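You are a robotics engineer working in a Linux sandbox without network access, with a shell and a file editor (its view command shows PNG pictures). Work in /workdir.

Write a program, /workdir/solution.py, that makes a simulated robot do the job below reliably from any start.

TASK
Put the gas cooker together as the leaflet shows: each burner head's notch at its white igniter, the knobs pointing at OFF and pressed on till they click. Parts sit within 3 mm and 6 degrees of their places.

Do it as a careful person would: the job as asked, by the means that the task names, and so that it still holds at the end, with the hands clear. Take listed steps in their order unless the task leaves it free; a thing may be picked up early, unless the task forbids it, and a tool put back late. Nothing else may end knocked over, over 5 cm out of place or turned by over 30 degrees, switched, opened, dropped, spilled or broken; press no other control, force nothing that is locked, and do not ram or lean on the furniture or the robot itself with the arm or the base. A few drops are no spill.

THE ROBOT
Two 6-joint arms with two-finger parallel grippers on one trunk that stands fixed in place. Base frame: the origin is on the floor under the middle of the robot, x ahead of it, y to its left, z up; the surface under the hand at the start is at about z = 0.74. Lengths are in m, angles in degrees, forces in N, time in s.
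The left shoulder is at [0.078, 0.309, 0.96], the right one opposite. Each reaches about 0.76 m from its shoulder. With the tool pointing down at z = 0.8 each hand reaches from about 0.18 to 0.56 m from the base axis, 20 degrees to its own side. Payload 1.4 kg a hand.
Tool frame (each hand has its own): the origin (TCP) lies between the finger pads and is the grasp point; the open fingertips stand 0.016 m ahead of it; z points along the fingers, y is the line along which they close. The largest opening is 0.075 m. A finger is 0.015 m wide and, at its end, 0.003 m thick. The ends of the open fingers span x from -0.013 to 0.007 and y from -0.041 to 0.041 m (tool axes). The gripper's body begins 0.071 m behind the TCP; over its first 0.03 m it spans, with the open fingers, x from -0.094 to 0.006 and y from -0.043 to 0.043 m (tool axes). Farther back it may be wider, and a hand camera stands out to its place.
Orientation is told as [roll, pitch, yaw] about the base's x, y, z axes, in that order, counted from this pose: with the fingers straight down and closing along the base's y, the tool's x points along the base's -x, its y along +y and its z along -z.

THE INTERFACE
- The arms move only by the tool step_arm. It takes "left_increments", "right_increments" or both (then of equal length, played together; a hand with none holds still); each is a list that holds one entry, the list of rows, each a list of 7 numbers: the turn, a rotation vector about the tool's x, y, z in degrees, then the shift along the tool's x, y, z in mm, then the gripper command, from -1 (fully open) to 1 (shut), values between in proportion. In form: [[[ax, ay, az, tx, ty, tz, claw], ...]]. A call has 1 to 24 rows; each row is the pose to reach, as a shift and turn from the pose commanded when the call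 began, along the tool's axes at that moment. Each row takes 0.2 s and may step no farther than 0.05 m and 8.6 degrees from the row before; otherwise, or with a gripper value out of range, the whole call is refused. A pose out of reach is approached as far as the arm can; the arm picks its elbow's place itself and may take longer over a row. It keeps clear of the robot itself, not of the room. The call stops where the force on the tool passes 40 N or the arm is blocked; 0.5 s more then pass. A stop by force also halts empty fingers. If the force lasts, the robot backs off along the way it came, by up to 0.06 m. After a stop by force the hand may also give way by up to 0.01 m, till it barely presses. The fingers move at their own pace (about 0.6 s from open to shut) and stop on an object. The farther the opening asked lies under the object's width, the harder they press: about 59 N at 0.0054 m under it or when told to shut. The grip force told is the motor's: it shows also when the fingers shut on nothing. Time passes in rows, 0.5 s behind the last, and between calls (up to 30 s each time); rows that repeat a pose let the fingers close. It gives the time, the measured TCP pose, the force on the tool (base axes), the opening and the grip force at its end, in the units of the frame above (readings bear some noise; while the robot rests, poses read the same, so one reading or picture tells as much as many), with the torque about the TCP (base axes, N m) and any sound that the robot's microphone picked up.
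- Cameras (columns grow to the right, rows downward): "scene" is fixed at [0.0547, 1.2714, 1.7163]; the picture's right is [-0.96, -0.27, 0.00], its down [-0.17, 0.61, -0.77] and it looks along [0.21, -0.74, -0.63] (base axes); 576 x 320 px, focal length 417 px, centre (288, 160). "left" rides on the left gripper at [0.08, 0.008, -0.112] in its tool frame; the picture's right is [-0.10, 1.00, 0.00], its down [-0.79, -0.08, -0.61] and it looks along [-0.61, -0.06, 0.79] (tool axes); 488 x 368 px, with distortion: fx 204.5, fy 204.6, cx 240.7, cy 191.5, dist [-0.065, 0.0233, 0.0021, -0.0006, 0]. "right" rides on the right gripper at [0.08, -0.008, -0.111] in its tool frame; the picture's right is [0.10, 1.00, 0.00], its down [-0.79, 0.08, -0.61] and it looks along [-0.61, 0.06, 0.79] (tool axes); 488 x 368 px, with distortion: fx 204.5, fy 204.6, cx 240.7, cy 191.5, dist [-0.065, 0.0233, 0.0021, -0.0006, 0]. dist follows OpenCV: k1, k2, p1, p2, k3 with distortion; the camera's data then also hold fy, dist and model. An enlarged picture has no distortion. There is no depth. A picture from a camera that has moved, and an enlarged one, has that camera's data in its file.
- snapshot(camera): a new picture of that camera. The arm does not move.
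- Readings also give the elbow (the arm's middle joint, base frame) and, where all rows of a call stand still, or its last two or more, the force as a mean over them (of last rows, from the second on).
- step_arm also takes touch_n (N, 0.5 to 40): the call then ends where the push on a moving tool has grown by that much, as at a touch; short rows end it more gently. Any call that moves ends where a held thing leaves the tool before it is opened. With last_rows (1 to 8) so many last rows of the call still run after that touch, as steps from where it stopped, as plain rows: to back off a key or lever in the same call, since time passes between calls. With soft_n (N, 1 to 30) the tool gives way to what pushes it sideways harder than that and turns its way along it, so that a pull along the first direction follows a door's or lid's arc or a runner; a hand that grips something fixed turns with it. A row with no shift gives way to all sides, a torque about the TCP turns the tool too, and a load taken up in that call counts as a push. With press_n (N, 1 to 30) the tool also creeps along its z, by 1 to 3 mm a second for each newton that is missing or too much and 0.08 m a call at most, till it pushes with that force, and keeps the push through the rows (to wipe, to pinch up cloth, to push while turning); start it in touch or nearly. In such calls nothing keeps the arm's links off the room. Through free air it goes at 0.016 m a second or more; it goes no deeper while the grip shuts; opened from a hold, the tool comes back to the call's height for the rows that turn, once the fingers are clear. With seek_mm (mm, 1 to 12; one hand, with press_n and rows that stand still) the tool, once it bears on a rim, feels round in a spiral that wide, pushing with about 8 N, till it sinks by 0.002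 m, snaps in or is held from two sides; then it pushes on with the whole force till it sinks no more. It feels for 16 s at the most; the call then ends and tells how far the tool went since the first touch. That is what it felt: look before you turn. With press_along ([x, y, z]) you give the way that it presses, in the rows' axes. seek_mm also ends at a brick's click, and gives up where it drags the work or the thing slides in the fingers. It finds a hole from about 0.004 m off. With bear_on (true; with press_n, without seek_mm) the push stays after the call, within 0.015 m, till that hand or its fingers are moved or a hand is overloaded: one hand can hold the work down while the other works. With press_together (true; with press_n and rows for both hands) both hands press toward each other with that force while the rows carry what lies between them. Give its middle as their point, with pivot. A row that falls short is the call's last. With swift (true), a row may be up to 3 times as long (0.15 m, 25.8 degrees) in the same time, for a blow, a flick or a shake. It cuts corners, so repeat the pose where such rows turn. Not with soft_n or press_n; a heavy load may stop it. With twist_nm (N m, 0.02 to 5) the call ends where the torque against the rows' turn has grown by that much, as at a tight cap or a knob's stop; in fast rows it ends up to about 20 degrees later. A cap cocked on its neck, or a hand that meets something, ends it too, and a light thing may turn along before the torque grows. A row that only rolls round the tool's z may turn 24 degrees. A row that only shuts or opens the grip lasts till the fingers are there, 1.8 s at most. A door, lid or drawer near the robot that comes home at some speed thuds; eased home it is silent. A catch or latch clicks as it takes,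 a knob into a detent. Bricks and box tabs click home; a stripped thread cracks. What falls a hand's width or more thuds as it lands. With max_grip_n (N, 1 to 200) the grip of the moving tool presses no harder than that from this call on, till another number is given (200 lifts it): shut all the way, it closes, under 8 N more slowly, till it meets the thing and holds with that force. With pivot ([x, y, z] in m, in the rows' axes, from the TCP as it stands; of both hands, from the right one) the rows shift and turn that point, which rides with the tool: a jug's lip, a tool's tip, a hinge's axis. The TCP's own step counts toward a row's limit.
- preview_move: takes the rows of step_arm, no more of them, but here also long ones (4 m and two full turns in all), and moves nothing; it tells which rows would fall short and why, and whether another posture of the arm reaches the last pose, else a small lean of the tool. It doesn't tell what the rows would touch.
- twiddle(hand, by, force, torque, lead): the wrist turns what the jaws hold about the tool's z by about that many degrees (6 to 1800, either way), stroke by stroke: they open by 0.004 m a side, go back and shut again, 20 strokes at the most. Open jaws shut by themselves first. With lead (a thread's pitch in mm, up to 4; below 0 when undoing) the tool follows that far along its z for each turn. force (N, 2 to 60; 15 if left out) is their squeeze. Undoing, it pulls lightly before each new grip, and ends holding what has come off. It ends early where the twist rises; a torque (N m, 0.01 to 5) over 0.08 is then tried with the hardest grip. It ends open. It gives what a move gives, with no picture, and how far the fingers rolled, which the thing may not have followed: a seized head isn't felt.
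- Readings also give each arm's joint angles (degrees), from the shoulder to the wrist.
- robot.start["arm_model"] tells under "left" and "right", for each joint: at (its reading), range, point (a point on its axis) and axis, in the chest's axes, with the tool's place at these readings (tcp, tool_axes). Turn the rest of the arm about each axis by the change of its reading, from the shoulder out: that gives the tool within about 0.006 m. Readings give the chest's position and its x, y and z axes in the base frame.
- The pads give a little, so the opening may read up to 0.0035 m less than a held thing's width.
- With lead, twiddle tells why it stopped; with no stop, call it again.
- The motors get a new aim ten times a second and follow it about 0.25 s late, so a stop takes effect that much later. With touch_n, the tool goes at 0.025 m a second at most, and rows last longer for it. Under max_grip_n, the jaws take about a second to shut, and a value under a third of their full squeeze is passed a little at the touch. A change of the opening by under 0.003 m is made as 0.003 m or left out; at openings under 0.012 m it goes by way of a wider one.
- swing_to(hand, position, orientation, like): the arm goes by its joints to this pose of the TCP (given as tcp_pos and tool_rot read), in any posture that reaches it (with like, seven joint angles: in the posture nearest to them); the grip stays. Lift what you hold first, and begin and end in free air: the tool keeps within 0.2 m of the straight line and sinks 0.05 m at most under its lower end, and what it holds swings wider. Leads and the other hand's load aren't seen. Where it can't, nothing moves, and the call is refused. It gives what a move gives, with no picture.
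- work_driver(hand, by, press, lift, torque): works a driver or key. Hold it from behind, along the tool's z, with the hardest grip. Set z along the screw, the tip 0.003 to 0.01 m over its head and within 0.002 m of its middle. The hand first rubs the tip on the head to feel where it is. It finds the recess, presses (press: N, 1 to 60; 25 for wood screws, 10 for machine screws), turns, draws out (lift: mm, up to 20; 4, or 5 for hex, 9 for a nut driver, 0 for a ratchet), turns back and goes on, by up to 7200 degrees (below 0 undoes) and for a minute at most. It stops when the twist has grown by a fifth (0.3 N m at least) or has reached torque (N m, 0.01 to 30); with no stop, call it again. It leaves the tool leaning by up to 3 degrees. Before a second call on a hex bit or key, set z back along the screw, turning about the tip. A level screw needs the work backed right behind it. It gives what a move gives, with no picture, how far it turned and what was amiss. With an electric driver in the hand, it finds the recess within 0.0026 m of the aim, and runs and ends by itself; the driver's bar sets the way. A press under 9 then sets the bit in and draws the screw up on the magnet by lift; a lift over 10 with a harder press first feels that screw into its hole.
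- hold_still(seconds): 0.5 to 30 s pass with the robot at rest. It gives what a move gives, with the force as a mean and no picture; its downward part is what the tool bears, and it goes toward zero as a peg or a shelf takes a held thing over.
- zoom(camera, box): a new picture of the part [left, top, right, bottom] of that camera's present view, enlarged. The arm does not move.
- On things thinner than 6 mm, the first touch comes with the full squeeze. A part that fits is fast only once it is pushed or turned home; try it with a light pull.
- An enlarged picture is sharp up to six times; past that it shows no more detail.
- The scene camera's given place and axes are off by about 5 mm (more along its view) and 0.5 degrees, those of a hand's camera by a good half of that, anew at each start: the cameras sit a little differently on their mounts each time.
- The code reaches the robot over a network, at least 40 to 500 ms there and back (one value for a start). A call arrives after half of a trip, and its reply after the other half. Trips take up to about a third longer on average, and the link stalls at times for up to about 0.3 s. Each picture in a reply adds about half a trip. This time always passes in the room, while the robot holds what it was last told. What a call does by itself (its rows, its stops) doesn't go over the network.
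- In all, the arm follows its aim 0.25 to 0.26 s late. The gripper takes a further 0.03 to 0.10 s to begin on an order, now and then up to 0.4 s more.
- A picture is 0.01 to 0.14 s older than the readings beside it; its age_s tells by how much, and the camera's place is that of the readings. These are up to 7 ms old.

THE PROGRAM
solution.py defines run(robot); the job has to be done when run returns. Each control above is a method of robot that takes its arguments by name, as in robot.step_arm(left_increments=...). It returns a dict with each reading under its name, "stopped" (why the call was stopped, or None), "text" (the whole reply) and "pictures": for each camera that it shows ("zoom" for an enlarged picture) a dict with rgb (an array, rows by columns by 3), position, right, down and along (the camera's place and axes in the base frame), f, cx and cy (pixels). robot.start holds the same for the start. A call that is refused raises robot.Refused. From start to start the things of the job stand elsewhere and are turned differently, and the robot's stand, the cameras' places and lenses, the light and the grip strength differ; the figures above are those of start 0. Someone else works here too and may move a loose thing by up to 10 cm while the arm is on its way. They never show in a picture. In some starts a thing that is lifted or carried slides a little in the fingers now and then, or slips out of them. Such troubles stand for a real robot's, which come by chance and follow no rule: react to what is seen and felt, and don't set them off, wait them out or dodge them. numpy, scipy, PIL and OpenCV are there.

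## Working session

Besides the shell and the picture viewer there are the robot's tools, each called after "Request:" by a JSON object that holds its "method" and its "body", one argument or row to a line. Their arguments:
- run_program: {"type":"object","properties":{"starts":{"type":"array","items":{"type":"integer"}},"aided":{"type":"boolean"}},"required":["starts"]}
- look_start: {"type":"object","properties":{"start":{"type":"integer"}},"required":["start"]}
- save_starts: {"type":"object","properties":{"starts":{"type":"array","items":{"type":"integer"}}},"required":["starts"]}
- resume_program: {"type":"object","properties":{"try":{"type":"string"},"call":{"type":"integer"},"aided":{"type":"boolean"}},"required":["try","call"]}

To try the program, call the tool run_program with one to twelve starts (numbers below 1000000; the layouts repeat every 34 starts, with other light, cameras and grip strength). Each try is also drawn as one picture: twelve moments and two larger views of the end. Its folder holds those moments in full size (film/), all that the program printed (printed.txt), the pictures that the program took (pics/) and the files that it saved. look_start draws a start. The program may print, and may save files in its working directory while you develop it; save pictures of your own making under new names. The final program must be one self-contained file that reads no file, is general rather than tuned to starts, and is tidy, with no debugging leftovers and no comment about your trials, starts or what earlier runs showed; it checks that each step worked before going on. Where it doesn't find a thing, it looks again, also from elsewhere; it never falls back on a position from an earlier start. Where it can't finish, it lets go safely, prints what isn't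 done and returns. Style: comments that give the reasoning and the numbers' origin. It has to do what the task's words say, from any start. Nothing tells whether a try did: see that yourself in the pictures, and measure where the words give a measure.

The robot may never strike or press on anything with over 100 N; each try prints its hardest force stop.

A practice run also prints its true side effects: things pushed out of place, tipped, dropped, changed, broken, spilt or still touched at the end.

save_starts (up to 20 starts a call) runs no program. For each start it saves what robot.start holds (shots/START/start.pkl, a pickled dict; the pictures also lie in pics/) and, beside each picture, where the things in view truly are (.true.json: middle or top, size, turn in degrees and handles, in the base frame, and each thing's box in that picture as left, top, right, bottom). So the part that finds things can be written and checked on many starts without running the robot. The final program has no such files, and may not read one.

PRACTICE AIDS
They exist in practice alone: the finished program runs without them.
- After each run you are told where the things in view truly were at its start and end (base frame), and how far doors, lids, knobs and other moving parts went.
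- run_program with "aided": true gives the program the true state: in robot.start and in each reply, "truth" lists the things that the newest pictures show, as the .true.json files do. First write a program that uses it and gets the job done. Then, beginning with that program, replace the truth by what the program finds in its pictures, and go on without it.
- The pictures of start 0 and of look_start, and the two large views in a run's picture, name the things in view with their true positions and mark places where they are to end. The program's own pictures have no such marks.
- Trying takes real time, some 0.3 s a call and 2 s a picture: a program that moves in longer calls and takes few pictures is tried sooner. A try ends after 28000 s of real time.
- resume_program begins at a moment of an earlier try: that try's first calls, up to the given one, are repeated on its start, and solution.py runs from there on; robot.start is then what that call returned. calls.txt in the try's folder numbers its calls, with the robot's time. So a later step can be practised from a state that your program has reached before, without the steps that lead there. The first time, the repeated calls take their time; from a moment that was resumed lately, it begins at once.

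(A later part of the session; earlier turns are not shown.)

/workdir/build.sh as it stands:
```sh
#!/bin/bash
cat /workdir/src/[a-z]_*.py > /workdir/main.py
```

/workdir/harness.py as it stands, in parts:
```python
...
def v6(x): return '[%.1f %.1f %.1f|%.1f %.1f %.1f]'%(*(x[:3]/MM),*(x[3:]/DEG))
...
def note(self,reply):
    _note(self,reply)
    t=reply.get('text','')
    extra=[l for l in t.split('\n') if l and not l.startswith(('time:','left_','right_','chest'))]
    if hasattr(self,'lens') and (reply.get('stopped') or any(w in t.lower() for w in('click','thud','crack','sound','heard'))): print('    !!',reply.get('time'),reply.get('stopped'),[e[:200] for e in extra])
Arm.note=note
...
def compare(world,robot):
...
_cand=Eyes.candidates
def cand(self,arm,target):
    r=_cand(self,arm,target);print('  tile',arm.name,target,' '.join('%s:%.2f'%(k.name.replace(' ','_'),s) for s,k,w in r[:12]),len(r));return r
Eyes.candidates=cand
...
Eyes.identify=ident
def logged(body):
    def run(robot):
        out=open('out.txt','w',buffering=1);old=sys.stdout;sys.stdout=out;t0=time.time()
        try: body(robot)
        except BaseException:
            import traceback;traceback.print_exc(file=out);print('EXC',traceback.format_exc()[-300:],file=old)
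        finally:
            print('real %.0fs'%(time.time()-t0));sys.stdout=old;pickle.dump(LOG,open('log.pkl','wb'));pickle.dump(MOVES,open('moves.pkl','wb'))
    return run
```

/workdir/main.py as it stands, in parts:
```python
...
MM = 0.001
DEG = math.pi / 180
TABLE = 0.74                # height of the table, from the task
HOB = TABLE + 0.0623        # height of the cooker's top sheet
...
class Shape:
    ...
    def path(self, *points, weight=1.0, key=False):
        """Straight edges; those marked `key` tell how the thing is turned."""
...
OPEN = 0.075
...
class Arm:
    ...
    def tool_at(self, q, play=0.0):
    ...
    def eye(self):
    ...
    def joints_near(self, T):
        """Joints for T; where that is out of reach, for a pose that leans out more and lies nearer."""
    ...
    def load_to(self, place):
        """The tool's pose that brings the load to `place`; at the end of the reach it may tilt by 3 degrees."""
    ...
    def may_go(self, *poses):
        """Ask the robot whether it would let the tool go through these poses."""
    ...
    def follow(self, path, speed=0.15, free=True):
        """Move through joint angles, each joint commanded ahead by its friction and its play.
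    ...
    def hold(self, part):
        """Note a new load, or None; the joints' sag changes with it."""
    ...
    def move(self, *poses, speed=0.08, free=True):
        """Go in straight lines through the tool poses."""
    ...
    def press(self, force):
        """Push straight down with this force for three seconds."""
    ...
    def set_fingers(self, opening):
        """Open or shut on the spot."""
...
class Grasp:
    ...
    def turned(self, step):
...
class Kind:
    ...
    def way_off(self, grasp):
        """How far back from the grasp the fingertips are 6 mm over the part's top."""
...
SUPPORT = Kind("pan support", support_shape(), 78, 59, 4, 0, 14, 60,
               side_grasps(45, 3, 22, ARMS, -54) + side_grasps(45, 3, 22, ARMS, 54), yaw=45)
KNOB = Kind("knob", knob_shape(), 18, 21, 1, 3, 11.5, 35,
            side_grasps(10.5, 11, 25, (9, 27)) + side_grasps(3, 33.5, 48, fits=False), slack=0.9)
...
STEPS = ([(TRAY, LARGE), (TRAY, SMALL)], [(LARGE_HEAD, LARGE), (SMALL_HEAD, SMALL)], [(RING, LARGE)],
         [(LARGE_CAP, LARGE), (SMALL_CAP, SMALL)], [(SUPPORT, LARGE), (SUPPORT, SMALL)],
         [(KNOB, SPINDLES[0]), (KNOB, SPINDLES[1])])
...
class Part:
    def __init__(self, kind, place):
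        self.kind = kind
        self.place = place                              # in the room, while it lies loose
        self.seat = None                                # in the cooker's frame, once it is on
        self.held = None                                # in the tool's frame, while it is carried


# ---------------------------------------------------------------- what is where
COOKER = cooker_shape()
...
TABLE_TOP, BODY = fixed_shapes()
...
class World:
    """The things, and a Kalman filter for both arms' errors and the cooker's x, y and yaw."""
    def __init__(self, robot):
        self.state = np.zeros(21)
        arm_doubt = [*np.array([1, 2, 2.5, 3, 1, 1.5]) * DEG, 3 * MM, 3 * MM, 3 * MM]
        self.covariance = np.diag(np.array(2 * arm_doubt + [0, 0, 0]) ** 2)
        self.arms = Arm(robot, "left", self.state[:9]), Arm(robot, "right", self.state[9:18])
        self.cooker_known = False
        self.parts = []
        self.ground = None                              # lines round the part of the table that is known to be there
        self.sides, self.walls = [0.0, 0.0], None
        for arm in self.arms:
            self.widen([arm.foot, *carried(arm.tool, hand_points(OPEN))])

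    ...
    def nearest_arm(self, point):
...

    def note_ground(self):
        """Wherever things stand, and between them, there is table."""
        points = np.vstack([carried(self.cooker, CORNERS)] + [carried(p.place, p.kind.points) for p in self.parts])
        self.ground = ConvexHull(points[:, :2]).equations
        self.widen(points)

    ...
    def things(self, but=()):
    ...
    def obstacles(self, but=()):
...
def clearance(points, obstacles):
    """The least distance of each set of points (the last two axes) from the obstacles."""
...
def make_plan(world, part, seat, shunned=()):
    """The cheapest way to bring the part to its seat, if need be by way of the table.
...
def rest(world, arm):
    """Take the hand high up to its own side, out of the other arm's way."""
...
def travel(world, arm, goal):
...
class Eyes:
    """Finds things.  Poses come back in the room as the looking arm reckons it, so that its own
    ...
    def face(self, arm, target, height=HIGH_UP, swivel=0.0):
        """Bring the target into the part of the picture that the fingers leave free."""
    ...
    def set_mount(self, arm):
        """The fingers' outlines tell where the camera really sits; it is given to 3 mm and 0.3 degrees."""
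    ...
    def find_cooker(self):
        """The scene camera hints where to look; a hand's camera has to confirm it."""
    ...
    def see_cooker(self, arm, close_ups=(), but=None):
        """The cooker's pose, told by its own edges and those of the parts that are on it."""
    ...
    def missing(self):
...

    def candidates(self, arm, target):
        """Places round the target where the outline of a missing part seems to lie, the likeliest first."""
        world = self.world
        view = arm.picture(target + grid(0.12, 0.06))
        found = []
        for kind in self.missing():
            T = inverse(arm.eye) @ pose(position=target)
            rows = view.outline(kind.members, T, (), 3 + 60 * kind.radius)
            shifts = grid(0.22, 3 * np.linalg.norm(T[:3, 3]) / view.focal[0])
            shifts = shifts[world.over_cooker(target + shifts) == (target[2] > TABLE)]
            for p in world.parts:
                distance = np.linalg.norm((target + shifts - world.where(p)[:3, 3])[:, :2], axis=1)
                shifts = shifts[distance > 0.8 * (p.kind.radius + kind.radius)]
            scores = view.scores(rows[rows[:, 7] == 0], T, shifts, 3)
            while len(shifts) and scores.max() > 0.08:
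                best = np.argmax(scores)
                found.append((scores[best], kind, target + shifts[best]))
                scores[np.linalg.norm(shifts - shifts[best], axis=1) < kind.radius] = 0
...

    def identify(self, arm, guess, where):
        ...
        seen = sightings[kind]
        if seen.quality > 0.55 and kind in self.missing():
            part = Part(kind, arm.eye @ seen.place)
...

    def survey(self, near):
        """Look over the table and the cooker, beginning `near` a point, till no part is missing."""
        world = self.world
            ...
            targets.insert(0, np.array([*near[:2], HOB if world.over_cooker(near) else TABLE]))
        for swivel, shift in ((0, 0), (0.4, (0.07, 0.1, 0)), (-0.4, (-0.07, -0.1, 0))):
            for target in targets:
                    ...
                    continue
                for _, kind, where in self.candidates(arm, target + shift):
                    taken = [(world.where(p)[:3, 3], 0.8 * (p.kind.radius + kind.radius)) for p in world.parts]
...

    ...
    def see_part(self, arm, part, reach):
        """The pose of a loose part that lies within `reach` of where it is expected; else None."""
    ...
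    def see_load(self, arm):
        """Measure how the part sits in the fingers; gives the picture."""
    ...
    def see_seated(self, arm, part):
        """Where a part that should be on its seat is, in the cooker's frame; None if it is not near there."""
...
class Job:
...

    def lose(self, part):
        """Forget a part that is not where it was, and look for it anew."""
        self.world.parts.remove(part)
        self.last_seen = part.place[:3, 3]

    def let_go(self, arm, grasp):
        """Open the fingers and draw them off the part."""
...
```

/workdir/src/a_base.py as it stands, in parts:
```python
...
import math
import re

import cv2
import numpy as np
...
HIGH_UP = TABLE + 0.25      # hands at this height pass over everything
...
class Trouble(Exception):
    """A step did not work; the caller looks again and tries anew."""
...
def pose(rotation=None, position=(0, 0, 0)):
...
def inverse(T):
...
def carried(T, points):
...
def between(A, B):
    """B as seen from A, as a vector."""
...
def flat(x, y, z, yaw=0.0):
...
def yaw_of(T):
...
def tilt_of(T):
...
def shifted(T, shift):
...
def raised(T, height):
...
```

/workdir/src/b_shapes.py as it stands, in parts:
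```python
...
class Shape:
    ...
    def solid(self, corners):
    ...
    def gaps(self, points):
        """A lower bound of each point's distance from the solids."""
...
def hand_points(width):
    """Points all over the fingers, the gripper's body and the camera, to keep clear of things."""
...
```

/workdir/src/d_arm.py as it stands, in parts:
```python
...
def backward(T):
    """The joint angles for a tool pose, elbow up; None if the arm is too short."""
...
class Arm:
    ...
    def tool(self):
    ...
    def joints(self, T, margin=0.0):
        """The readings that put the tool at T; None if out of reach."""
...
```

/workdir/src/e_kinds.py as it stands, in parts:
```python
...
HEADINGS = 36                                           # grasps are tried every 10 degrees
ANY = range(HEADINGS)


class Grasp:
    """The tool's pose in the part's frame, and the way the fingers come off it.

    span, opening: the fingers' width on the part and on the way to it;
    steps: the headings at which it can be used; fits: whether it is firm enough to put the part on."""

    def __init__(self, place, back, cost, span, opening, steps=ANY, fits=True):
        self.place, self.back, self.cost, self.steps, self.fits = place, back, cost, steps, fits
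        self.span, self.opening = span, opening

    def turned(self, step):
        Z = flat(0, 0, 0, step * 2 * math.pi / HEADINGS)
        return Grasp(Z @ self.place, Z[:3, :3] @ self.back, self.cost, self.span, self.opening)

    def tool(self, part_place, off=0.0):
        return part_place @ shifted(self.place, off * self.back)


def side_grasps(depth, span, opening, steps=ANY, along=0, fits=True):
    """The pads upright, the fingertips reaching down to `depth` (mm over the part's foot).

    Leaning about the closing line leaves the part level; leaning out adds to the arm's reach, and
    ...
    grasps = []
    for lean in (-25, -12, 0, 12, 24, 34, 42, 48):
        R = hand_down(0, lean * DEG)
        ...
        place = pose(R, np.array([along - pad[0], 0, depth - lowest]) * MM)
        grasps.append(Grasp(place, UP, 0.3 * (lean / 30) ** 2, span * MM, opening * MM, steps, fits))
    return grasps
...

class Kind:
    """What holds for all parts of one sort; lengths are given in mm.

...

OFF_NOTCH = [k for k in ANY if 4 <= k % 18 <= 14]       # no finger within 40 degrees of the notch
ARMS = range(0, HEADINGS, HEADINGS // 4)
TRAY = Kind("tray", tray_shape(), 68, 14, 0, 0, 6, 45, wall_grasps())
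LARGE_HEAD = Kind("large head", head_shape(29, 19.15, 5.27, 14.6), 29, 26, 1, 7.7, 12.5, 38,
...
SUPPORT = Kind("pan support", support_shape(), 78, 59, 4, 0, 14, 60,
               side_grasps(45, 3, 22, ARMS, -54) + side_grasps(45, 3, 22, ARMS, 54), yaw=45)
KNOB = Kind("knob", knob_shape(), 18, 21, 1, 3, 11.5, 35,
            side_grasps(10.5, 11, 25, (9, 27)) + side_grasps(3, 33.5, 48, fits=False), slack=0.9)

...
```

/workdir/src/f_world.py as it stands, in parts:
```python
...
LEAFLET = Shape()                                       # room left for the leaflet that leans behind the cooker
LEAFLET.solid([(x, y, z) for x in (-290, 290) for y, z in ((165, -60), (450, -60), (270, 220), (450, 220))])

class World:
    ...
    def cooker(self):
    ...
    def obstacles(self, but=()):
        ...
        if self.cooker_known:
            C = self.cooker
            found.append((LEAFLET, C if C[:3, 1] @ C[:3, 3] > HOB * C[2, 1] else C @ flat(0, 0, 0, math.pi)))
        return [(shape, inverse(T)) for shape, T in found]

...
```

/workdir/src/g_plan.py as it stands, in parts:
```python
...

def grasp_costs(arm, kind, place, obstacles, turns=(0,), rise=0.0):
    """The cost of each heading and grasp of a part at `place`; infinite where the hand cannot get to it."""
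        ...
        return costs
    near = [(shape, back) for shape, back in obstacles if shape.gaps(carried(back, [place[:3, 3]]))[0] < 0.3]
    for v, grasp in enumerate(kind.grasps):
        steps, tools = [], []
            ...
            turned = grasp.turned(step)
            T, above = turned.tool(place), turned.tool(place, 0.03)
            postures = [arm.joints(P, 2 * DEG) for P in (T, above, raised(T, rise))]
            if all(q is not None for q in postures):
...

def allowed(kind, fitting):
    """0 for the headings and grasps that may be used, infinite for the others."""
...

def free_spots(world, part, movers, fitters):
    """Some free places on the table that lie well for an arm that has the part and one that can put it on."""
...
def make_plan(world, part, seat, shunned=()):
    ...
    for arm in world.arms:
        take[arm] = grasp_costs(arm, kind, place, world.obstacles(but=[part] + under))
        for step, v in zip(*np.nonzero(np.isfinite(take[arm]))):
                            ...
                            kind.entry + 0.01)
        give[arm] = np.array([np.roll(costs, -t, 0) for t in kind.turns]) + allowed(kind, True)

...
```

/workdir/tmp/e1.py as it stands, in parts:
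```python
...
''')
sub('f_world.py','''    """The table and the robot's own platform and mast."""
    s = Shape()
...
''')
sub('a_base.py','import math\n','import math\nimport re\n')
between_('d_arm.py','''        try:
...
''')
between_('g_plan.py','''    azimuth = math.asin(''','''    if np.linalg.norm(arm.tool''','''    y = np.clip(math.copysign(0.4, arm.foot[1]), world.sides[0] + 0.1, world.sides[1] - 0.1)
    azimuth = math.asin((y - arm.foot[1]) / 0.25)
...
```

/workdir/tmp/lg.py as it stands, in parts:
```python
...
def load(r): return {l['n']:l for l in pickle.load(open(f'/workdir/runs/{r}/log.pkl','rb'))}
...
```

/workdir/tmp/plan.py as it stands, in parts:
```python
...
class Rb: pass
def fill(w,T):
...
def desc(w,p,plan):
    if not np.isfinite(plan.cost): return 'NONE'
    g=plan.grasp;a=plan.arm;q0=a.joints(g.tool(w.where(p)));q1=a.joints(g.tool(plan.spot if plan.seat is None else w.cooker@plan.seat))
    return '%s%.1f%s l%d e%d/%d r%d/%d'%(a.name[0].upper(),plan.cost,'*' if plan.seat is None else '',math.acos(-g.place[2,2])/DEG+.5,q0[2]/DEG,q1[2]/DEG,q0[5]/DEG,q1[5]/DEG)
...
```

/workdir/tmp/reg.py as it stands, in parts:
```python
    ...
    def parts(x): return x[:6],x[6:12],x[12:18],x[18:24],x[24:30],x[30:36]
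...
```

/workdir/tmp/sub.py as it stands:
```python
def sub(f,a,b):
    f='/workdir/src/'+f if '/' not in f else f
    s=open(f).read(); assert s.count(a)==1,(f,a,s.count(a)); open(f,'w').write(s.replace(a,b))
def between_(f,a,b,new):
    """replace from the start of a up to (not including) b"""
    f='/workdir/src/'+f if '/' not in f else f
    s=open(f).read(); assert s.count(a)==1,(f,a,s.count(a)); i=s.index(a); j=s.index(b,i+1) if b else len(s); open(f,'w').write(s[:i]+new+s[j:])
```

```bash
cd /workdir; cat > tmp/e2.py <<'E'
from sub import *
sub('e_kinds.py','''    steps: the headings at which it can be used; fits: whether it is firm enough to put the part on."""

    def __init__(self, place, back, cost, span, opening, steps=ANY, fits=True):
        self.place, self.back, self.cost, self.steps, self.fits = place, back, cost, steps, fits
''','''    steps: the headings at which it can be used."""

    def __init__(self, place, back, cost, span, opening, steps=ANY):
        self.place, self.back, self.cost, self.steps = place, back, cost, steps
''')
sub('e_kinds.py','def side_grasps(depth, span, opening, steps=ANY, along=0, fits=True):','def side_grasps(depth, span, opening, steps=ANY, along=0, cost=0.0, leans=(-25, -12, 0, 12, 24, 34, 42, 48)):')
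sub('e_kinds.py','for lean in (-25, -12, 0, 12, 24, 34, 42, 48):','for lean in leans:')
sub('e_kinds.py','0.3 * (lean / 30) ** 2, span * MM, opening * MM, steps, fits))','cost + 0.3 * (lean / 30) ** 2, span * MM, opening * MM, steps))')
sub('e_kinds.py','''side_grasps(45, 3, 22, ARMS, 54), yaw=45)''','''side_grasps(45, 3, 22, ARMS, 54)
               + side_grasps(45, 3, 22, ARMS, -68, 0.3, (42, 48, 54, 59, 64)), yaw=45)''')
sub('e_kinds.py','side_grasps(3, 33.5, 48, fits=False)','side_grasps(3, 33.5, 48, cost=0.5)')
between_('g_plan.py','def allowed(','def free_spots','')
sub('g_plan.py',"for t in kind.turns]) + allowed(kind, True)","for t in kind.turns])")
sub('g_plan.py','''    near = [(shape, back) for shape, back in obstacles if shape.gaps(carried(back, [place[:3, 3]]))[0] < 0.3]
''','''    # Where the part itself lies in the room left for the leaflet, the leaflet is not on that side.
    near = [(shape, back) for shape, back in obstacles
            if (0.03 if shape is LEAFLET else -1) < shape.gaps(carried(back, [place[:3, 3]]))[0] < 0.3]
''')
sub('f_world.py','''LEAFLET.solid([(x, y, z) for x in (-290, 290) for y, z in ((165, -60), (450, -60), (270, 220), (450, 220))])''','''LEAFLET.solid([(x, y, z) for y in (-290, 290) for x, z in ((160, -62), (450, -62), (290, 220), (450, 220))])''')
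sub('f_world.py','''            C = self.cooker
            found.append((LEAFLET, C if C[:3, 1] @ C[:3, 3] > HOB * C[2, 1] else C @ flat(0, 0, 0, math.pi)))
''','''            found.append((LEAFLET, pose(position=self.cooker[:3, 3])))
''')
E
PYTHONPATH=$PYTHONPATH:tmp python tmp/e2.py && ./build.sh && (python tmp/plan.py $(seq 0 2 33) > tmp/p0.txt & python tmp/plan.py $(seq 1 2 33) > tmp/p1.txt; wait; sort -n tmp/p0.txt tmp/p1.txt)
```

```text
0 4s 
1 4s 
2 6s large head: R2.5* l0 e99/94 r-47/48 > L0.4 l24 e80/58 r-20/13 | small head: L3.0* l0 e126/86 r-49/58 > L0.9 l34 e122/66 r-25/21
3 4s large head: R3.3* l12 e48/124 r-31/55 > L0.9 l34 e54/59 r-28/20
4 3s 
5 9s small head: L2.0* l0 e136/112 r-40/36 > L0.0 l0 e113/64 r-43/35 | knob: L2.5 l34 e130/67 r-80/22 | knob: R3.3* l12 e51/82 r-39/60 > L1.0 l34 e130/60 r-32/-14
6 8s large head: R3.0* l0 e70/82 r61/-58 > L0.9 l34 e97/56 r33/-4 | small head: L3.3* l0 e107/95 r64/-48 > L1.2 l42 e141/65 r6/-4 | pan support: L3.3 l54 e51/88 r40/-40 | pan support: R3.0 l59 e97/55 r-10/-6
7 4s small head: L2.9* l0 e94/102 r-48/59 > L0.9 l34 e134/62 r-25/17 | pan support: R1.9 l48 e55/75 r-43/-8
8 3s knob: L2.2 l25 e127/55 r31/-103
9 3s 
10 6s small head: L2.5* l12 e138/77 r10/-8 > L0.4 l24 e126/76 r0/-4
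11 8s knob: L3.3 l48 e139/60 r69/-12 | knob: L5.2 l48 e134/40 r65/-10
12 8s flame ring: L2.1 l12 e126/84 r-39/-32 | large cap: L2.5 l25 e125/87 r-31/-52 | knob: L3.8 l12 e152/63 r-56/71
13 10s pan support: NONE | knob: L4.0* l0 e109/108 r6/-92 > L1.6 l34 e108/51 r90/1 | knob: L4.0* l12 e146/97 r98/3 > L1.4 l34 e150/47 r5/-6
14 4s small head: L3.9* l12 e65/91 r-48/66 > L1.7 l48 e134/56 r-20/14 | pan support: L1.9 l48 e55/74 r22/42
15 3s 
16 4s large head: L1.8 l34 e49/51 r-94/34 | small head: L3.4* l0 e93/79 r-50/69 > L1.3 l42 e123/55 r-24/5 | pan support: L2.1 l48 e57/83 r36/41
17 3s 
18 3s small head: L3.3* l0 e96/109 r56/-54 > L1.2 l42 e151/59 r8/-8 | pan support: L2.0 l48 e46/100 r6/34
19 3s 
20 3s 
21 3s 
22 5s pan support: L2.8 l48 e48/127 r34/-36
23 8s small head: L2.3* l12 e138/82 r1/-2 > L0.1 l12 e115/56 r6/3 | large cap: L2.5 l12 e156/90 r69/-2 | knob: L3.2* l12 e148/122 r-51/78 > L0.4 l0 e122/109 r-78/-24
24 8s large head: R2.9* l24 e62/126 r19/-27 > L0.4 l24 e78/65 r25/-22 | pan support: L3.1 l54 e47/110 r-7/-39 | pan support: R2.5* l12 e55/111 r-25/-6 > L0.4 l24 e100/73 r2/32
25 14s pan support: L1.9 l48 e57/108 r-1/49 | knob: L5.1* l12 e137/73 r112/0 > L2.2 l34 e135/42 r0/-5 | knob: L5.1* l0 e99/93 r-11/93 > L2.7 l42 e102/57 r-79/-3
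26 3s 
27 3s 
28 3s 
29 3s 
30 3s 
31 3s small head: L2.6 l48 e112/53 r103/-10
32 6s large head: R2.5* l0 e94/107 r42/-40 > L0.4 l24 e83/60 r23/-20 | small head: L2.9* l0 e106/98 r-35/60 > L0.8 l34 e130/62 r-23/17
33 2s 
```

```bash
cd /workdir; cat > tmp/t.py <<'E'
from plan import *
np.set_printoptions(precision=1,suppress=True)
s=13
r=Rb();r.start=pickle.load(open(f'shots/{s}/start.pkl','rb'));w=World(r);fill(w,things(s))
p=max([p for p in w.parts if p.kind is SUPPORT],key=lambda p:p.place[1,3]);a=w.arms[0]
for g in SUPPORT.grasps[-5:]:
  for st in ARMS:
    T=g.turned(st).tool(p.place)
    for d in np.arange(0,.03,.002):
        q=backward(shifted(T,-a.foot-d*np.array([.93,.36,0])))
        if q is not None and q[2]>24*DEG: print(round(math.acos(-g.place[2,2])/DEG),st,'short %.0f'%(d/MM),q/DEG,'camera z %.0f'%((carried(T,hand_points(.02))[:,2].min()-TABLE)/MM));break
E
PYTHONPATH=$PYTHONPATH:tmp python tmp/t.py
```

```text
48 27 short 22 [ 13.3  78.8  27.6  32.  -26.4 -26.5] camera z 45
54 27 short 2 [ 12.6  81.2  26.5  24.7 -29.4 -24.2] camera z 45
59 27 short 0 [ 11.9  75.4  42.1   9.9 -31.9 -22. ] camera z 34
64 27 short 0 [ 11.2  72.6  51.9  -2.5 -34.3 -19.4] camera z 19
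```

```bash
cd /workdir; cat > tmp/e3.py <<'E'
from sub import *
between_('e_kinds.py','class Grasp:','def side_grasps','''class Grasp:
    """The tool's pose in the part's frame, and the way the fingers come off it.

    span, opening: the fingers' width on the part and on the way to it;
    steps: the headings at which it can be used;
    swing: how the part moves, in its own frame, as the fingers shut on it."""

    def __init__(self, place, back, cost, span, opening, steps=ANY, swing=np.eye(4)):
        self.place, self.back, self.cost, self.steps, self.swing = place, back, cost, steps, swing
        self.span, self.opening = span, opening

    def turned(self, step):
        Z = flat(0, 0, 0, step * 2 * math.pi / HEADINGS)
        return Grasp(Z @ self.place, Z[:3, :3] @ self.back, self.cost, self.span, self.opening,
                     swing=Z @ self.swing @ Z.T)

    def tool(self, part_place, off=0.0):
        return part_place @ shifted(self.place, off * self.back)


''')
sub('e_kinds.py','''class Kind:
''','''def post_grasps():
    """For a pan support at the end of the reach: its nearest post, also askew, so that it swings round."""
    grasps = []
    for skew in (0, -15, 15, -30, 30):
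        for g in side_grasps(45, 3, 22, ARMS, -68, 0.3 + abs(skew) / 20, (42, 48, 54, 59, 64)):
            g.swing = flat(-73 * MM, 0, 0, skew * DEG) @ flat(73 * MM, 0, 0)
            grasps.append(g)
    return grasps


class Kind:
''')
sub('e_kinds.py','''side_grasps(45, 3, 22, ARMS, 54)
               + side_grasps(45, 3, 22, ARMS, -68, 0.3, (42, 48, 54, 59, 64)), yaw=45)''','''side_grasps(45, 3, 22, ARMS, 54) + post_grasps(), yaw=45)''')
sub('e_kinds.py','''ARMS = range(0, HEADINGS, HEADINGS // 4)
''','')
sub('e_kinds.py','''OFF_NOTCH = [k for k in ANY if 4 <= k % 18 <= 14]       # no finger within 40 degrees of the notch
''','')
sub('e_kinds.py','''ANY = range(HEADINGS)
''','''ANY = range(HEADINGS)
OFF_NOTCH = [k for k in ANY if 4 <= k % 18 <= 14]       # no finger within 40 degrees of a head's notch
ARMS = range(0, HEADINGS, HEADINGS // 4)                # along the arms of a pan support
''')
sub('g_plan.py','def grasp_costs(arm, kind, place, obstacles, turns=(0,), rise=0.0):','def grasp_costs(arm, kind, place, obstacles, turns=(0,), rise=0.0, taking=False):')
sub('g_plan.py','''            T, above = turned.tool(place), turned.tool(place, 0.03)
''','''            T, above = (turned.tool(place @ turned.swing if taking else place, off) for off in (0, 0.03))
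''')
sub('g_plan.py','take[arm] = grasp_costs(arm, kind, place, world.obstacles(but=[part] + under))','take[arm] = grasp_costs(arm, kind, place, world.obstacles(but=[part] + under), taking=True)')
E
PYTHONPATH=$PYTHONPATH:tmp python tmp/e3.py && ./build.sh && python tmp/plan.py 6 13 22 24 25
```

```text
6 10s large head: R3.0* l0 e70/82 r61/-58 > L0.9 l34 e97/56 r33/-4 | small head: L3.3* l0 e107/95 r64/-48 > L1.2 l42 e141/65 r6/-4 | pan support: L3.3 l54 e51/88 r40/-40 | pan support: R3.0 l59 e97/55 r-10/-6
13 7s pan support: NONE | knob: L4.0* l0 e109/108 r6/-92 > L1.6 l34 e108/51 r90/1 | knob: L4.0* l12 e146/97 r98/3 > L1.4 l34 e150/47 r5/-6
22 6s pan support: L2.8 l48 e48/127 r34/-36
24 10s large head: R2.9* l24 e62/126 r19/-27 > L0.4 l24 e78/65 r25/-22 | pan support: L3.1 l54 e47/110 r-7/-39 | pan support: R2.5* l12 e55/111 r-25/-6 > L0.4 l24 e100/73 r2/32
25 12s pan support: L1.9 l48 e57/108 r-1/49 | knob: L5.1* l12 e137/73 r112/0 > L2.2 l34 e135/42 r0/-5 | knob: L5.1* l0 e99/93 r-11/93 > L2.7 l42 e102/57 r-79/-3
```

```bash
cd /workdir; cat > tmp/t.py <<'E'
from plan import *
np.set_printoptions(precision=1,suppress=True)
s=13
r=Rb();r.start=pickle.load(open(f'shots/{s}/start.pkl','rb'));w=World(r);fill(w,things(s))
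p=max([p for p in w.parts if p.kind is SUPPORT],key=lambda p:p.place[1,3]);a=w.arms[0]
ob=w.obstacles(but=[p])
for g in SUPPORT.grasps[16:]:
  for st in ARMS:
    t=g.turned(st);T=t.tool(p.place@t.swing)
    q=a.joints(T,2*DEG)
    if q is not None:
        P=carried(T,hand_points(g.opening));G=[clearance(P,[o]) for o in ob];i=np.argmin(G);k=np.argmin(ob[i][0].gaps(carried(ob[i][1],P)))
        print(round(math.acos(-g.place[2,2])/DEG),round(yaw_of(g.swing)/DEG),st,q/DEG,'gap %.0f'%(G[i]/MM),ob[i][0] is COOKER,ob[i][0] is LEAFLET,hand_points(g.opening)[k]/MM,carried(inverse(w.cooker),P[k])/MM)
c=grasp_costs(a,SUPPORT,p.place,ob,taking=True);print(c.min(0))
E
PYTHONPATH=$PYTHONPATH:tmp python tmp/t.py
```

```text
59 0 27 [ 11.9  75.4  42.1   9.9 -31.9 -22. ] gap -28 True False [ 103.  -23. -123.] [155.8 -36.7 -28.4]
64 0 27 [ 11.2  72.6  51.9  -2.5 -34.3 -19.4] gap -21 True False [  91.  -23. -105.] [174.8 -50.  -40.2]
54 -15 27 [ 15.2  72.4  45.4   9.8 -15.9 -11.9] gap -14 True False [ 103.  -23. -123.] [180.2  -0.5 -13.7]
59 -15 27 [ 14.8  68.9  56.4  -2.7 -17.2 -10.7] gap -16 True False [ 103.  -23. -123.] [180.5  -0.9 -28.4]
64 -15 27 [ 14.4  67.4  64.1 -13.9 -18.5  -9.4] gap -18 True False [  84.  -23. -141.] [176.5   3.8 -18.1]
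48 -30 27 [18.2 78.5 29.4 24.1 -1.4 -1.2] gap 16 True False [  91.  -23. -105.] [222.8   7.2   0.9]
54 -30 27 [18.1 70.  50.7  5.3 -1.5 -1.1] gap 0 True False [  91.  -23. -105.] [222.4   8.1 -14.5]
59 -30 27 [18.1 67.1 60.7 -6.7 -1.6 -1. ] gap -13 True False [ 103.  -23. -123.] [213.5  27.3 -28.4]
64 -30 27 [ 18.   65.7  68.  -17.7  -1.8  -0.9] gap -3 True False [  84.  -23. -141.] [210.9  32.8 -18.1]
[inf inf inf inf inf inf inf inf inf inf inf inf inf inf inf inf inf inf
 inf inf inf inf inf inf inf inf inf inf inf inf inf inf inf inf inf inf
 inf inf inf inf inf]
```

```bash
cd /workdir; cat > tmp/e3.py <<'E'
from sub import *
sub('e_kinds.py','(0, -15, 15, -30, 30)','(0, -13, 13, -26, 26, -37, 37)')
sub('e_kinds.py','(42, 48, 54, 59, 64)','(44, 50, 55, 60)')
E
PYTHONPATH=$PYTHONPATH:tmp python tmp/e3.py && ./build.sh && python tmp/plan.py 6 13 22 24 ; python tmp/t.py | tail -12
```

```text
6 10s large head: R3.0* l0 e70/82 r61/-58 > L0.9 l34 e97/56 r33/-4 | small head: L3.3* l0 e107/95 r64/-48 > L1.2 l42 e141/65 r6/-4 | pan support: L3.4 l55 e53/89 r39/-39 | pan support: R3.1 l60 e98/58 r-10/-6
50 -13 27 [ 15.2  79.5  28.3  24.3 -16.5 -14.4] gap -4 True False [  91.  -23. -105.] [191.1 -21.3  -4.3]
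55 -13 27 [ 14.7  72.1  46.6   8.4 -18.1 -13.2] gap -17 True False [ 103.  -23. -123.] [176.3  -4.9 -16.6]
60 -13 27 [ 14.3  69.   57.   -3.9 -19.5 -11.8] gap -19 True False [ 103.  -23. -123.] [176.8  -5.5 -31.4]
50 -26 27 [17.5 74.8 38.1 17.2 -5.  -4.2] gap 8 True False [ 103.  -23. -123.] [204.   20.5  -1.9]
55 -26 27 [17.3 69.5 52.5  3.2 -5.5 -3.9] gap -2 True False [  91.  -23. -105.] [214.2   2.1 -17.1]
60 -26 27 [17.2 66.9 61.9 -8.6 -5.9 -3.4] gap -12 True False [  91.  -23. -105.] [214.6   1.5 -30. ]
50 -37 27 [19.4 74.8 38.2 17.2  4.9  4.1] gap 12 True False [  91.  -23. -105.] [237.9  16.7  -4.3]
55 -37 27 [19.6 69.5 52.5  3.2  5.4  3.8] gap 5 True False [ 103.  -23. -123.] [231.   37.7 -16.6]
60 -37 27 [19.7 66.8 61.9 -8.6  5.8  3.4] gap 5 True False [ 103.  -23. -123.] [231.3  37.  -31.4]
[inf inf inf inf inf inf inf inf inf inf inf inf inf inf inf inf inf inf
 inf inf inf inf inf inf inf inf inf inf inf 4.4 inf inf inf inf inf inf
 inf 4.4 4.8 4.9 inf inf inf inf]Traceback (most recent call last):
  File "/workdir/tmp/plan.py", line 22, in <module>
    plan=make_plan(w,p,seat);o.append(desc(w,p,plan))
                                      ~~~~^^^^^^^^^^
  File "/workdir/tmp/plan.py", line 13, in desc
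    return '%s%.1f%s l%d e%d/%d r%d/%d'%(a.name[0].upper(),plan.cost,'*' if plan.seat is None else '',math.acos(-g.place[2,2])/DEG+.5,q0[2]/DEG,q1[2]/DEG,q0[5]/DEG,q1[5]/DEG)
                                                                                                                                      ~~^^^
TypeError: 'NoneType' object is not subscriptable
```

```bash
cd /workdir; sed -i 's/q0=a.joints(g.tool(w.where(p)))/q0=a.joints(g.tool(w.where(p)@g.swing))/' tmp/plan.py; cat > src/i_job.py <<'E'
# ---------------------------------------------------------------- the job

class Job:
    def __init__(self, robot):
        self.world = World(robot)
        self.eyes = Eyes(robot, self.world)

    def look_round(self):
        """Calibrate both hands on their fingers and on the cooker, and find all parts."""
        world, eyes = self.world, self.eyes
        mounted = {}
        for arm in world.arms:
            rest(world, arm)
            mounted[arm] = eyes.set_mount(arm)
        eyes.find_cooker()
        middle = world.cooker[:3, 3]
        for arm in sorted(world.arms, key=lambda a: a is not world.nearest_arm(middle)):
            for swivel, height in ((0, HIGH_UP), (0.5, HIGH_UP - 0.05), (-0.5, HIGH_UP - 0.05)):
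                with suppress(Trouble):                 # not every view is within both arms' reach
                    eyes.face(arm, middle, height, swivel)
                    mounted[arm] = mounted[arm] or eyes.set_mount(arm)
                    eyes.see_cooker(arm)
        eyes.survey(arm.tool[:3, 3] * (0.5, 1, 1))
        world.note_ground()

    # ------------------------------------------------------------ taking and leaving

    def over(self, arm, T):
        """The pose some way over T from which the wide open hand sees what is under it."""
        points, obstacles = hand_points(OPEN), self.world.obstacles()
        options = [arm.tool_at(arm.joints_near(raised(T, height))) for height in np.arange(0.04, 0.15, 0.01)]
        return max(options, key=lambda P: min(0.012, clearance(carried(P, points), obstacles)))

    def pick(self, part, arm, grasp):
        """Take the part; False if it is no longer where the plan had it."""
        world, eyes, kind = self.world, self.eyes, part.kind
        planned = part.place
        arm.opening = OPEN
        travel(world, arm, self.over(arm, grasp.tool(planned @ grasp.swing, kind.way_off(grasp))))
        for closer in (False, True):
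            place = eyes.see_part(arm, part, 0.008 if closer else 0.02)
            if place is None:
                world.lose(part)
                return False
            change = between(planned, place)
            if np.linalg.norm(change[:3]) > 0.02 or np.linalg.norm(change[3:]) > 10 * DEG:
                return False
            place = place @ grasp.swing
            T, poised = grasp.tool(place), grasp.tool(place, kind.way_off(grasp))
            if not closer:
                arm.set_fingers(grasp.opening)
                if BODY.gaps(carried(T, hand_points(OPEN))).min() < 0.035 and not arm.may_go(poised, T):
                    raise Trouble("the robot's body is in the way")
                arm.move(raised(poised, 0.015), poised)
        for _ in range(3):                              # the joints stick and slip by a millimetre or two
            arm.move(T, speed=0.04, free=False)
            if np.linalg.norm(between(T, arm.tool)[:3]) < 2 * MM:
                break
        part.held, part.grasp = inverse(arm.tool) @ place, grasp
        arm.hold(part)
        arm.set_fingers(0)
        if abs(arm.width - grasp.span) > 3.5 * MM or arm.width < MM:
            self.let_go(arm)
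            raise Trouble(f"the fingers missed the {kind.name}")
        arm.move(raised(arm.tool, 0.015), speed=0.05)
        eyes.see_load(arm)
        return True

    def let_go(self, arm):
        """Open the fingers and draw them off the part."""
        part, grasp = arm.load, arm.load.grasp
        part.place, part.held = arm.tool @ part.held, None
        arm.hold(None)
        arm.set_fingers(grasp.opening)
        back = (arm.tool @ inverse(grasp.place))[:3, :3] @ grasp.back
        T = shifted(arm.tool, part.kind.way_off(grasp) * back)
        arm.move(arm.tool_at(arm.joints_near(T)), speed=0.06, free=False)

    def put_down(self, arm, spot):
        part = arm.load
        travel(self.world, arm, raised(spot, 0.02) @ inverse(part.held))
        with suppress(Trouble):                         # the table needs no exact aim
            self.eyes.see_load(arm)
        arm.move(arm.load_to(raised(spot, -3 * MM)), speed=0.04, free=False)
        self.let_go(arm)
        part.place = spot

    def recover(self, arm):
        """After a mishap: put back what the fingers still hold, and leave them open."""
        part = arm.load
        if part is None:
            return
        arm.set_fingers(0)
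        if arm.width > MM:
            return self.put_down(arm, part.place)
        part.place, part.held = arm.tool @ part.held, None
        arm.hold(None)
        self.world.lose(part)

    # ------------------------------------------------------------ putting on

    def put_on(self, arm, seat):
        """Steer the part in the fingers onto its seat and let go of it there."""
        world, eyes, part = self.world, self.eyes, arm.load
        kind = part.kind

        def look():
            home = eyes.see_cooker(arm, [eyes.see_load(arm)]) @ seat
            miss = between(home, arm.tool @ part.held)
            return home, np.linalg.norm(miss[:2]), miss[2]

        def lower_to(*heights, speed=0.04, free=True):
            arm.move(*[arm.load_to(raised(home, height)) for height in heights], speed=speed, free=free)

        travel(world, arm, raised(world.cooker @ seat, kind.hover) @ inverse(part.held))
        home, aside, height = look()
        lower_to(kind.hover - 0.008, kind.entry + 0.006, speed=0.06)
        home, aside, height = look()
        for _ in range(8):
            for _ in range(3):
                if aside < kind.slack and height > kind.entry + 0.5 * MM:
                    break
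                lower_to(kind.entry + 0.004, free=height > kind.entry + 2 * MM)
                home, aside, height = look()
            snaps = arm.snaps
            for _ in range(2):                          # the second time it is drawn over the rim to the middle
                lower_to(kind.entry - 0.006, speed=0.025, free=False)
                home, aside, height = look()
                if height < kind.entry - 2 * MM:
                    break
            else:
                continue
            if height > 2.5 * MM:
                lower_to(-3 * MM, speed=0.025, free=False)
                home, aside, height = look()
            if height < 4 * MM and (kind is not KNOB or self.click(arm, snaps)):
                break
        else:
            raise Trouble(f"the {kind.name} does not go on")
        part.seat = seat
        self.let_go(arm)
        arm.follow([arm.joints_near(self.over(arm, raised(arm.tool, -0.015)))])
        arm.set_fingers(OPEN)

    def click(self, arm, snaps):
        """Press the knob till one more snap is heard; such fits take 5 to 25 N."""
        for force in (18, 30, 30):
            if arm.snaps == snaps:
                arm.press(force)
                arm.swing(arm.q)
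        return arm.snaps > snaps

    def check(self, arm, part, seat):
        """Whether the part is home; if not, it counts as loose again."""
        found = self.eyes.see_seated(arm, part)
        if found is not None:
            miss = between(seat, found)
            # The task allows 3 mm and 6 degrees; the rest is left for the measurement's error.
            if np.linalg.norm(miss[:3]) < 2.6 * MM and tilt_of(found) < 2.5 * DEG and abs(miss[5]) < 4.5 * DEG:
                part.seat = seat @ flat(*miss[:2] * 0.7, 0, miss[5])
                return True
        part.place, part.seat = self.world.cooker @ (seat if found is None else found), None
        if found is None:
            self.world.lose(part)
        return False

    def install(self, kind, seat):
        world, shunned = self.world, []
        for _ in range(12):
            plan = None
            try:
                for arm in world.arms:
                    self.recover(arm)
                if self.eyes.missing():
                    self.eyes.survey(world.last_seen)
                # The left one of two like parts goes to the left seat, which is served first.
                part = max((p for p in world.parts if p.kind is kind and p.seat is None), key=lambda p: p.place[1, 3])
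                plan, origin = make_plan(world, part, seat, shunned), part.place
                if plan.arm is None:
                    break
                if not self.pick(part, plan.arm, plan.grasp):
                    continue
                if plan.spot is not None:
                    self.put_down(plan.arm, plan.spot)
                    continue
                self.put_on(plan.arm, plan.seat)
                if self.check(plan.arm, part, plan.seat):
                    return
            except Trouble as trouble:
                print(f"{kind.name}: {trouble}")
                if plan:
                    shunned.append((plan.arm, plan.grasp.tool(origin @ plan.grasp.swing)))
        raise Trouble(f"the {kind.name} is not on its seat")

    def open_seats(self):
        """The seats that are still empty, in the leaflet's order, and within a step from left to right."""
        world, seats = self.world, []
        for step in STEPS:
            jobs = [(kind, flat(x * MM, y * MM, kind.seated, kind.yaw)) for kind, (x, y) in step]
            seats += sorted(jobs, key=lambda job: -(world.cooker @ job[1])[1, 3])
        return [(kind, seat) for kind, seat in seats if not any(
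            p.kind is kind and p.seat is not None and np.linalg.norm((p.seat - seat)[:3, 3]) < 0.01 for p in world.parts)]

    def assemble(self):
        for kind, seat in self.open_seats():
            self.install(kind, seat)

    def finish(self):
        """Leave nothing in the fingers, and the hands clear."""
        for arm in self.world.arms:
            with suppress(Trouble):
                self.recover(arm)
            with suppress(Trouble):
                rest(self.world, arm)


def run(robot):
    job = Job(robot)
    try:
        job.look_round()
        job.assemble()
    except Trouble as trouble:
        print(f"Stopped, as {trouble}.")
    job.finish()
    left = [kind.name for kind, _ in job.open_seats()]
    print("Not put on: " + ", ".join(left) if left else "The cooker is put together.")
E
cat > tmp/e4.py <<'E'
from sub import *
sub('a_base.py','import re\n','import re\nfrom contextlib import suppress\n')
sub('e_kinds.py','''        self.held = None                                # in the tool's frame, while it is carried
''','''        self.held = None                                # in the tool's frame, while it is carried
        self.grasp = None
''')
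sub('f_world.py','''    def note_ground(self):''','''    def lose(self, part):
        """Forget a part that is not where it was; it has to be looked for anew."""
        self.parts.remove(part)
        self.last_seen = part.place[:3, 3]

    def note_ground(self):''')
sub('f_world.py','''        self.parts = []
''','''        self.parts, self.last_seen = [], None
''')
sub('h_eyes.py','def candidates(self, arm, target):','def candidates(self, arm, target, least):')
sub('h_eyes.py','scores.max() > 0.08','scores.max() > least')
sub('h_eyes.py','if seen.quality > 0.55 and kind in self.missing():','if seen.quality > 0.63 and kind in self.missing():')
sub('h_eyes.py','for swivel, shift in ((0, 0), (0.4, (0.07, 0.1, 0)), (-0.4, (-0.07, -0.1, 0))):','for swivel, shift, least in ((0, 0, 0.13), (0.4, (0.07, 0.1, 0), 0.08), (-0.4, (-0.07, -0.1, 0), 0.08)):')
sub('h_eyes.py','self.candidates(arm, target + shift):','self.candidates(arm, target + shift, least):')
H='/workdir/harness.py'
sub(H,"def cand(self,arm,target):\n    r=_cand(self,arm,target)","def cand(self,arm,target,least):\n    r=_cand(self,arm,target,least)")
sub(H,"(reply.get('stopped') or any(","(reply.get('stopped') or 'out of reach' in t or 'leant' in t or any(")
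sub(H,"def logged(body):",'''QUIET.update({'set_mount','scan_for_cooker','identify','<dictcomp>'})
U=np.array([MM]*3+[DEG]*3);SEAT=[None]
def around(cls,name,before=None,after=None):
    fn=getattr(cls,name)
    def f(*a,**k):
        if before: before(*a,**k)
        r=fn(*a,**k)
        if after: after(r,*a,**k)
        return r
    setattr(cls,name,f)
def now(): return max(a.reply['time'] for a in LAST[0].arms)
def plan_after(p,w,part,seat,sh=()):
    if p.arm is None: return print(part.kind.name,'NO PLAN')
    print(part.kind.name,p.arm.name,'cost %.1f lean %.0f span %.0f swing %.0f'%(p.cost,math.acos(-p.grasp.place[2,2])/DEG,p.grasp.span/MM,yaw_of(p.grasp.swing)/DEG),'from',part.place[:3,3].round(3).tolist(),'via %s'%p.spot[:2,3] if p.spot is not None else '','t=%.0f'%now())
around(main,'make_plan',after=plan_after)
def pick_after(r,job,part,arm,g):
    print('   held',v6(between(inverse(g.place),part.held)),'width %.1f'%(arm.width/MM)) if r else print('   NOT THERE')
around(Job,'pick',after=pick_after)
around(Arm,'hold',before=lambda a,p: p and print('   at',v6(between(p.grasp.place,inverse(p.held)))))
around(Arm,'may_go',after=lambda r,*a: print('   may_go',r))
around(Job,'put_on',before=lambda j,a,s: SEAT.__setitem__(0,s))
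around(Job,'put_down',before=lambda j,a,s: print('   put down',s[:3,3]))
def miss(r,e,arm,*a,**k):
    if arm.load and SEAT[0] is not None: print('   miss',v6(between(r@SEAT[0],arm.tool@arm.load.held)))
around(Eyes,'see_cooker',after=miss)
around(Eyes,'see_seated',after=lambda r,e,a,p: print('   SEATED',p.kind.name,None if r is None else v6(between(p.seat,r))))
around(Arm,'press',before=lambda a,f: print('   press',f))
around(Job,'look_round',after=lambda r,j: (compare(j.world,j.eyes.robot),print('looked t=%.0f'%now())))
def logged(body):''')
sub(H,"print('real %.0fs'%(time.time()-t0));sys.stdout=old;","print('real %.0fs'%(time.time()-t0));sys.stdout=old;print(*[l[:150] for l in open('out.txt').read().split('\\n') if re.match(r'[a-z ]+: |Stopped|Not put|The cooker|real',l) and not l.startswith(' ')],sep='\\n');")
E
PYTHONPATH=$PYTHONPATH:tmp python tmp/e4.py && ./build.sh && cat > dev_solution.py <<'E'
import sys; sys.path.insert(0,'/workdir')
import harness
run=harness.logged(harness.main.run)
E
cp main.py solution.py; python -c "import harness"; python tmp/plan.py 13
```

```text
13 9s pan support: L7.2 l50 e38/120 r-4/-41 | knob: L4.0* l0 e109/108 r6/-92 > L1.6 l34 e108/51 r90/1 | knob: L4.0* l12 e146/97 r98/3 > L1.4 l34 e150/47 r5/-6
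```

```bash
cd /workdir; cp dev_solution.py solution.py
```

```text
(no output)
```

Request:
{"method": "run_program", "body": {
  "starts": [1,3,8,13]
}}

```text
start 1: the program ran to its end; ended at 485 s after 438 calls; force stops 0; side effects: none; picture: runs/020_start1/film.png
truly, at the start (base frame, m): gas cooker middle [0.469, 0.169, 0.786], turned -86.0 degrees; burner tray middle [0.433, 0.576, 0.747], turned -82.0 degrees; large burner head middle [0.267, -0.051, 0.753], turned -166.0 degrees; brass flame ring middle [0.277, 0.065, 0.747], turned -90.0 degrees; large burner cap middle [0.47, 0.442, 0.747], turned 85.0 degrees; pan support middle [0.647, 0.617, 0.77], turned 169.0 degrees; burner tray middle [0.349, -0.228, 0.747], turned 126.0 degrees; small burner head middle [0.272, 0.395, 0.753], turned 176.0 degrees; small burner cap middle [0.261, 0.139, 0.747], turned -87.0 degrees; pan support middle [0.549, -0.156, 0.77], turned 172.0 degrees; control knob middle [0.265, 0.202, 0.75], turned -85.0 degrees; control knob middle [0.247, 0.26, 0.75], turned 86.0 degrees
truly, at the end (base frame, m): gas cooker middle [0.469, 0.169, 0.786], turned -86.0 degrees; burner tray middle [0.498, 0.285, 0.809], turned -125.0 degrees; large burner head middle [0.497, 0.284, 0.823], turned -86.0 degrees; brass flame ring middle [0.497, 0.285, 0.837], turned -16.0 degrees; large burner cap middle [0.497, 0.284, 0.846], turned 50.0 degrees; pan support middle [0.498, 0.286, 0.832], turned 94.0 degrees; burner tray middle [0.511, 0.08, 0.809], turned -117.0 degrees; small burner head middle [0.512, 0.08, 0.823], turned -86.0 degrees; small burner cap middle [0.512, 0.08, 0.837], turned -41.0 degrees; pan support middle [0.51, 0.079, 0.832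], turned -176.0 degrees; control knob middle [0.382, 0.128, 0.816], turned -87.0 degrees; control knob middle [0.375, 0.219, 0.816], turned -87.0 degrees
The cooker is put together.
real 786s

start 3: the program ran to its end; ended at 479 s after 446 calls; force stops 0; side effects: none; picture: runs/020_start3/film.png
truly, at the start (base frame, m): gas cooker middle [0.594, 0.104, 0.786], turned -90.0 degrees; burner tray middle [0.412, 0.508, 0.747], turned -174.0 degrees; large burner head middle [0.56, -0.171, 0.753], turned -3.0 degrees; brass flame ring middle [0.416, -0.051, 0.747], turned 7.0 degrees; large burner cap middle [0.388, 0.242, 0.747], turned -85.0 degrees; pan support middle [0.623, 0.478, 0.77], turned 46.0 degrees; burner tray middle [0.395, -0.37, 0.747], turned -4.0 degrees; small burner head middle [0.366, 0.366, 0.753], turned -74.0 degrees; small burner cap middle [0.409, 0.033, 0.747], turned -91.0 degrees; pan support middle [0.575, -0.391, 0.77], turned -13.0 degrees; control knob middle [0.411, 0.099, 0.75], turned -115.0 degrees; control knob middle [0.404, 0.173, 0.75], turned 92.0 degrees
truly, at the end (base frame, m): gas cooker middle [0.594, 0.104, 0.786], turned -90.0 degrees; burner tray middle [0.629, 0.218, 0.809], turned 138.0 degrees; large burner head middle [0.63, 0.217, 0.823], turned -90.0 degrees; brass flame ring middle [0.63, 0.217, 0.837], turned 27.0 degrees; large burner cap middle [0.63, 0.217, 0.846], turned -84.0 degrees; pan support middle [0.629, 0.218, 0.832], turned 0.0 degrees; burner tray middle [0.63, 0.013, 0.809], turned 116.0 degrees; small burner head middle [0.631, 0.013, 0.823], turned -92.0 degrees; small burner cap middle [0.63, 0.013, 0.837], turned -80.0 degrees; pan support middle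 [0.63, 0.012, 0.832], turned 0.0 degrees; control knob middle [0.504, 0.069, 0.816], turned -89.0 degrees; control knob middle [0.504, 0.161, 0.816], turned -90.0 degrees
The cooker is put together.
real 733s

start 8: the program ran to its end; ended at 444 s after 273 calls; force stops 0; side effects: none; picture: runs/020_start8/film.png
truly, at the start (base frame, m): gas cooker middle [0.444, 0.1, 0.786], turned 96.0 degrees; burner tray middle [0.357, 0.627, 0.747], turned 168.0 degrees; large burner head middle [0.186, -0.036, 0.753], turned -88.0 degrees; brass flame ring middle [0.233, 0.049, 0.747], turned 5.0 degrees; large burner cap middle [0.24, 0.466, 0.747], turned 26.0 degrees; pan support middle [0.605, 0.665, 0.77], turned 84.0 degrees; burner tray middle [0.229, -0.25, 0.747], turned 83.0 degrees; small burner head middle [0.349, 0.431, 0.753], turned -37.0 degrees; small burner cap middle [0.231, 0.134, 0.747], turned -82.0 degrees; pan support middle [0.43, -0.263, 0.77], turned -127.0 degrees; control knob middle [0.225, 0.201, 0.75], turned -75.0 degrees; control knob middle [0.231, 0.305, 0.75], turned 103.0 degrees
truly, at the end (base frame, m): gas cooker middle [0.444, 0.1, 0.786], turned 96.0 degrees; burner tray middle [0.398, 0.187, 0.809], turned 94.0 degrees; large burner head middle [0.186, -0.036, 0.753], turned -88.0 degrees; brass flame ring middle [0.233, 0.049, 0.747], turned 5.0 degrees; large burner cap middle [0.24, 0.466, 0.747], turned 26.0 degrees; pan support middle [0.605, 0.665, 0.77], turned 84.0 degrees; burner tray middle [0.419, -0.015, 0.809], turned -140.0 degrees; small burner head middle [0.398, 0.187, 0.823], turned 96.0 degrees; small burner cap middle [0.231, 0.134, 0.747], turned -82.0 degrees; pan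 support middle [0.43, -0.263, 0.77], turned -127.0 degrees; control knob middle [0.225, 0.201, 0.75], turned -75.0 degrees; control knob middle [0.231, 0.305, 0.75], turned 103.0 degrees
Stopped, as the large head is not on its seat.
Not put on: large head, flame ring, small cap, large cap, pan support, pan support, knob, knob
real 460s

start 13: the program ran to its end; ended at 421 s after 334 calls; force stops 0; side effects: none; picture: runs/020_start13/film.png
truly, at the start (base frame, m): gas cooker middle [0.571, 0.238, 0.786], turned 85.0 degrees; burner tray middle [0.486, 0.699, 0.747], turned 91.0 degrees; large burner head middle [0.342, -0.009, 0.753], turned -136.0 degrees; brass flame ring middle [0.349, 0.118, 0.747], turned -94.0 degrees; large burner cap middle [0.37, 0.466, 0.747], turned -52.0 degrees; pan support middle [0.755, 0.572, 0.77], turned 95.0 degrees; burner tray middle [0.473, -0.175, 0.747], turned 16.0 degrees; small burner head middle [0.325, 0.573, 0.753], turned -178.0 degrees; small burner cap middle [0.327, 0.19, 0.747], turned -90.0 degrees; pan support middle [0.675, -0.171, 0.77], turned -29.0 degrees; control knob middle [0.308, 0.259, 0.75], turned -36.0 degrees; control knob middle [0.374, 0.354, 0.75], turned -88.0 degrees
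truly, at the end (base frame, m): gas cooker middle [0.571, 0.238, 0.786], turned 85.0 degrees; burner tray middle [0.542, 0.331, 0.809], turned 43.0 degrees; large burner head middle [0.525, 0.128, 0.823], turned 85.0 degrees; brass flame ring middle [0.525, 0.128, 0.837], turned -88.0 degrees; large burner cap middle [0.525, 0.129, 0.846], turned -107.0 degrees; pan support middle [0.755, 0.572, 0.77], turned 95.0 degrees; burner tray middle [0.525, 0.128, 0.809], turned 40.0 degrees; small burner head middle [0.542, 0.331, 0.823], turned 85.0 degrees; small burner cap middle [0.543, 0.331, 0.837], turned -65.0 degrees; pan support middle [0.675, -0.171, 0.77], turned -29.0 degrees; control knob middle [0.308, 0.259, 0.75], turned -36.0 degrees; control knob middle [0.374, 0.354, 0.75], turned -88.0 degrees
Stopped, as the pan support is not on its seat.
Not put on: pan support, pan support, knob, knob
real 511s
```

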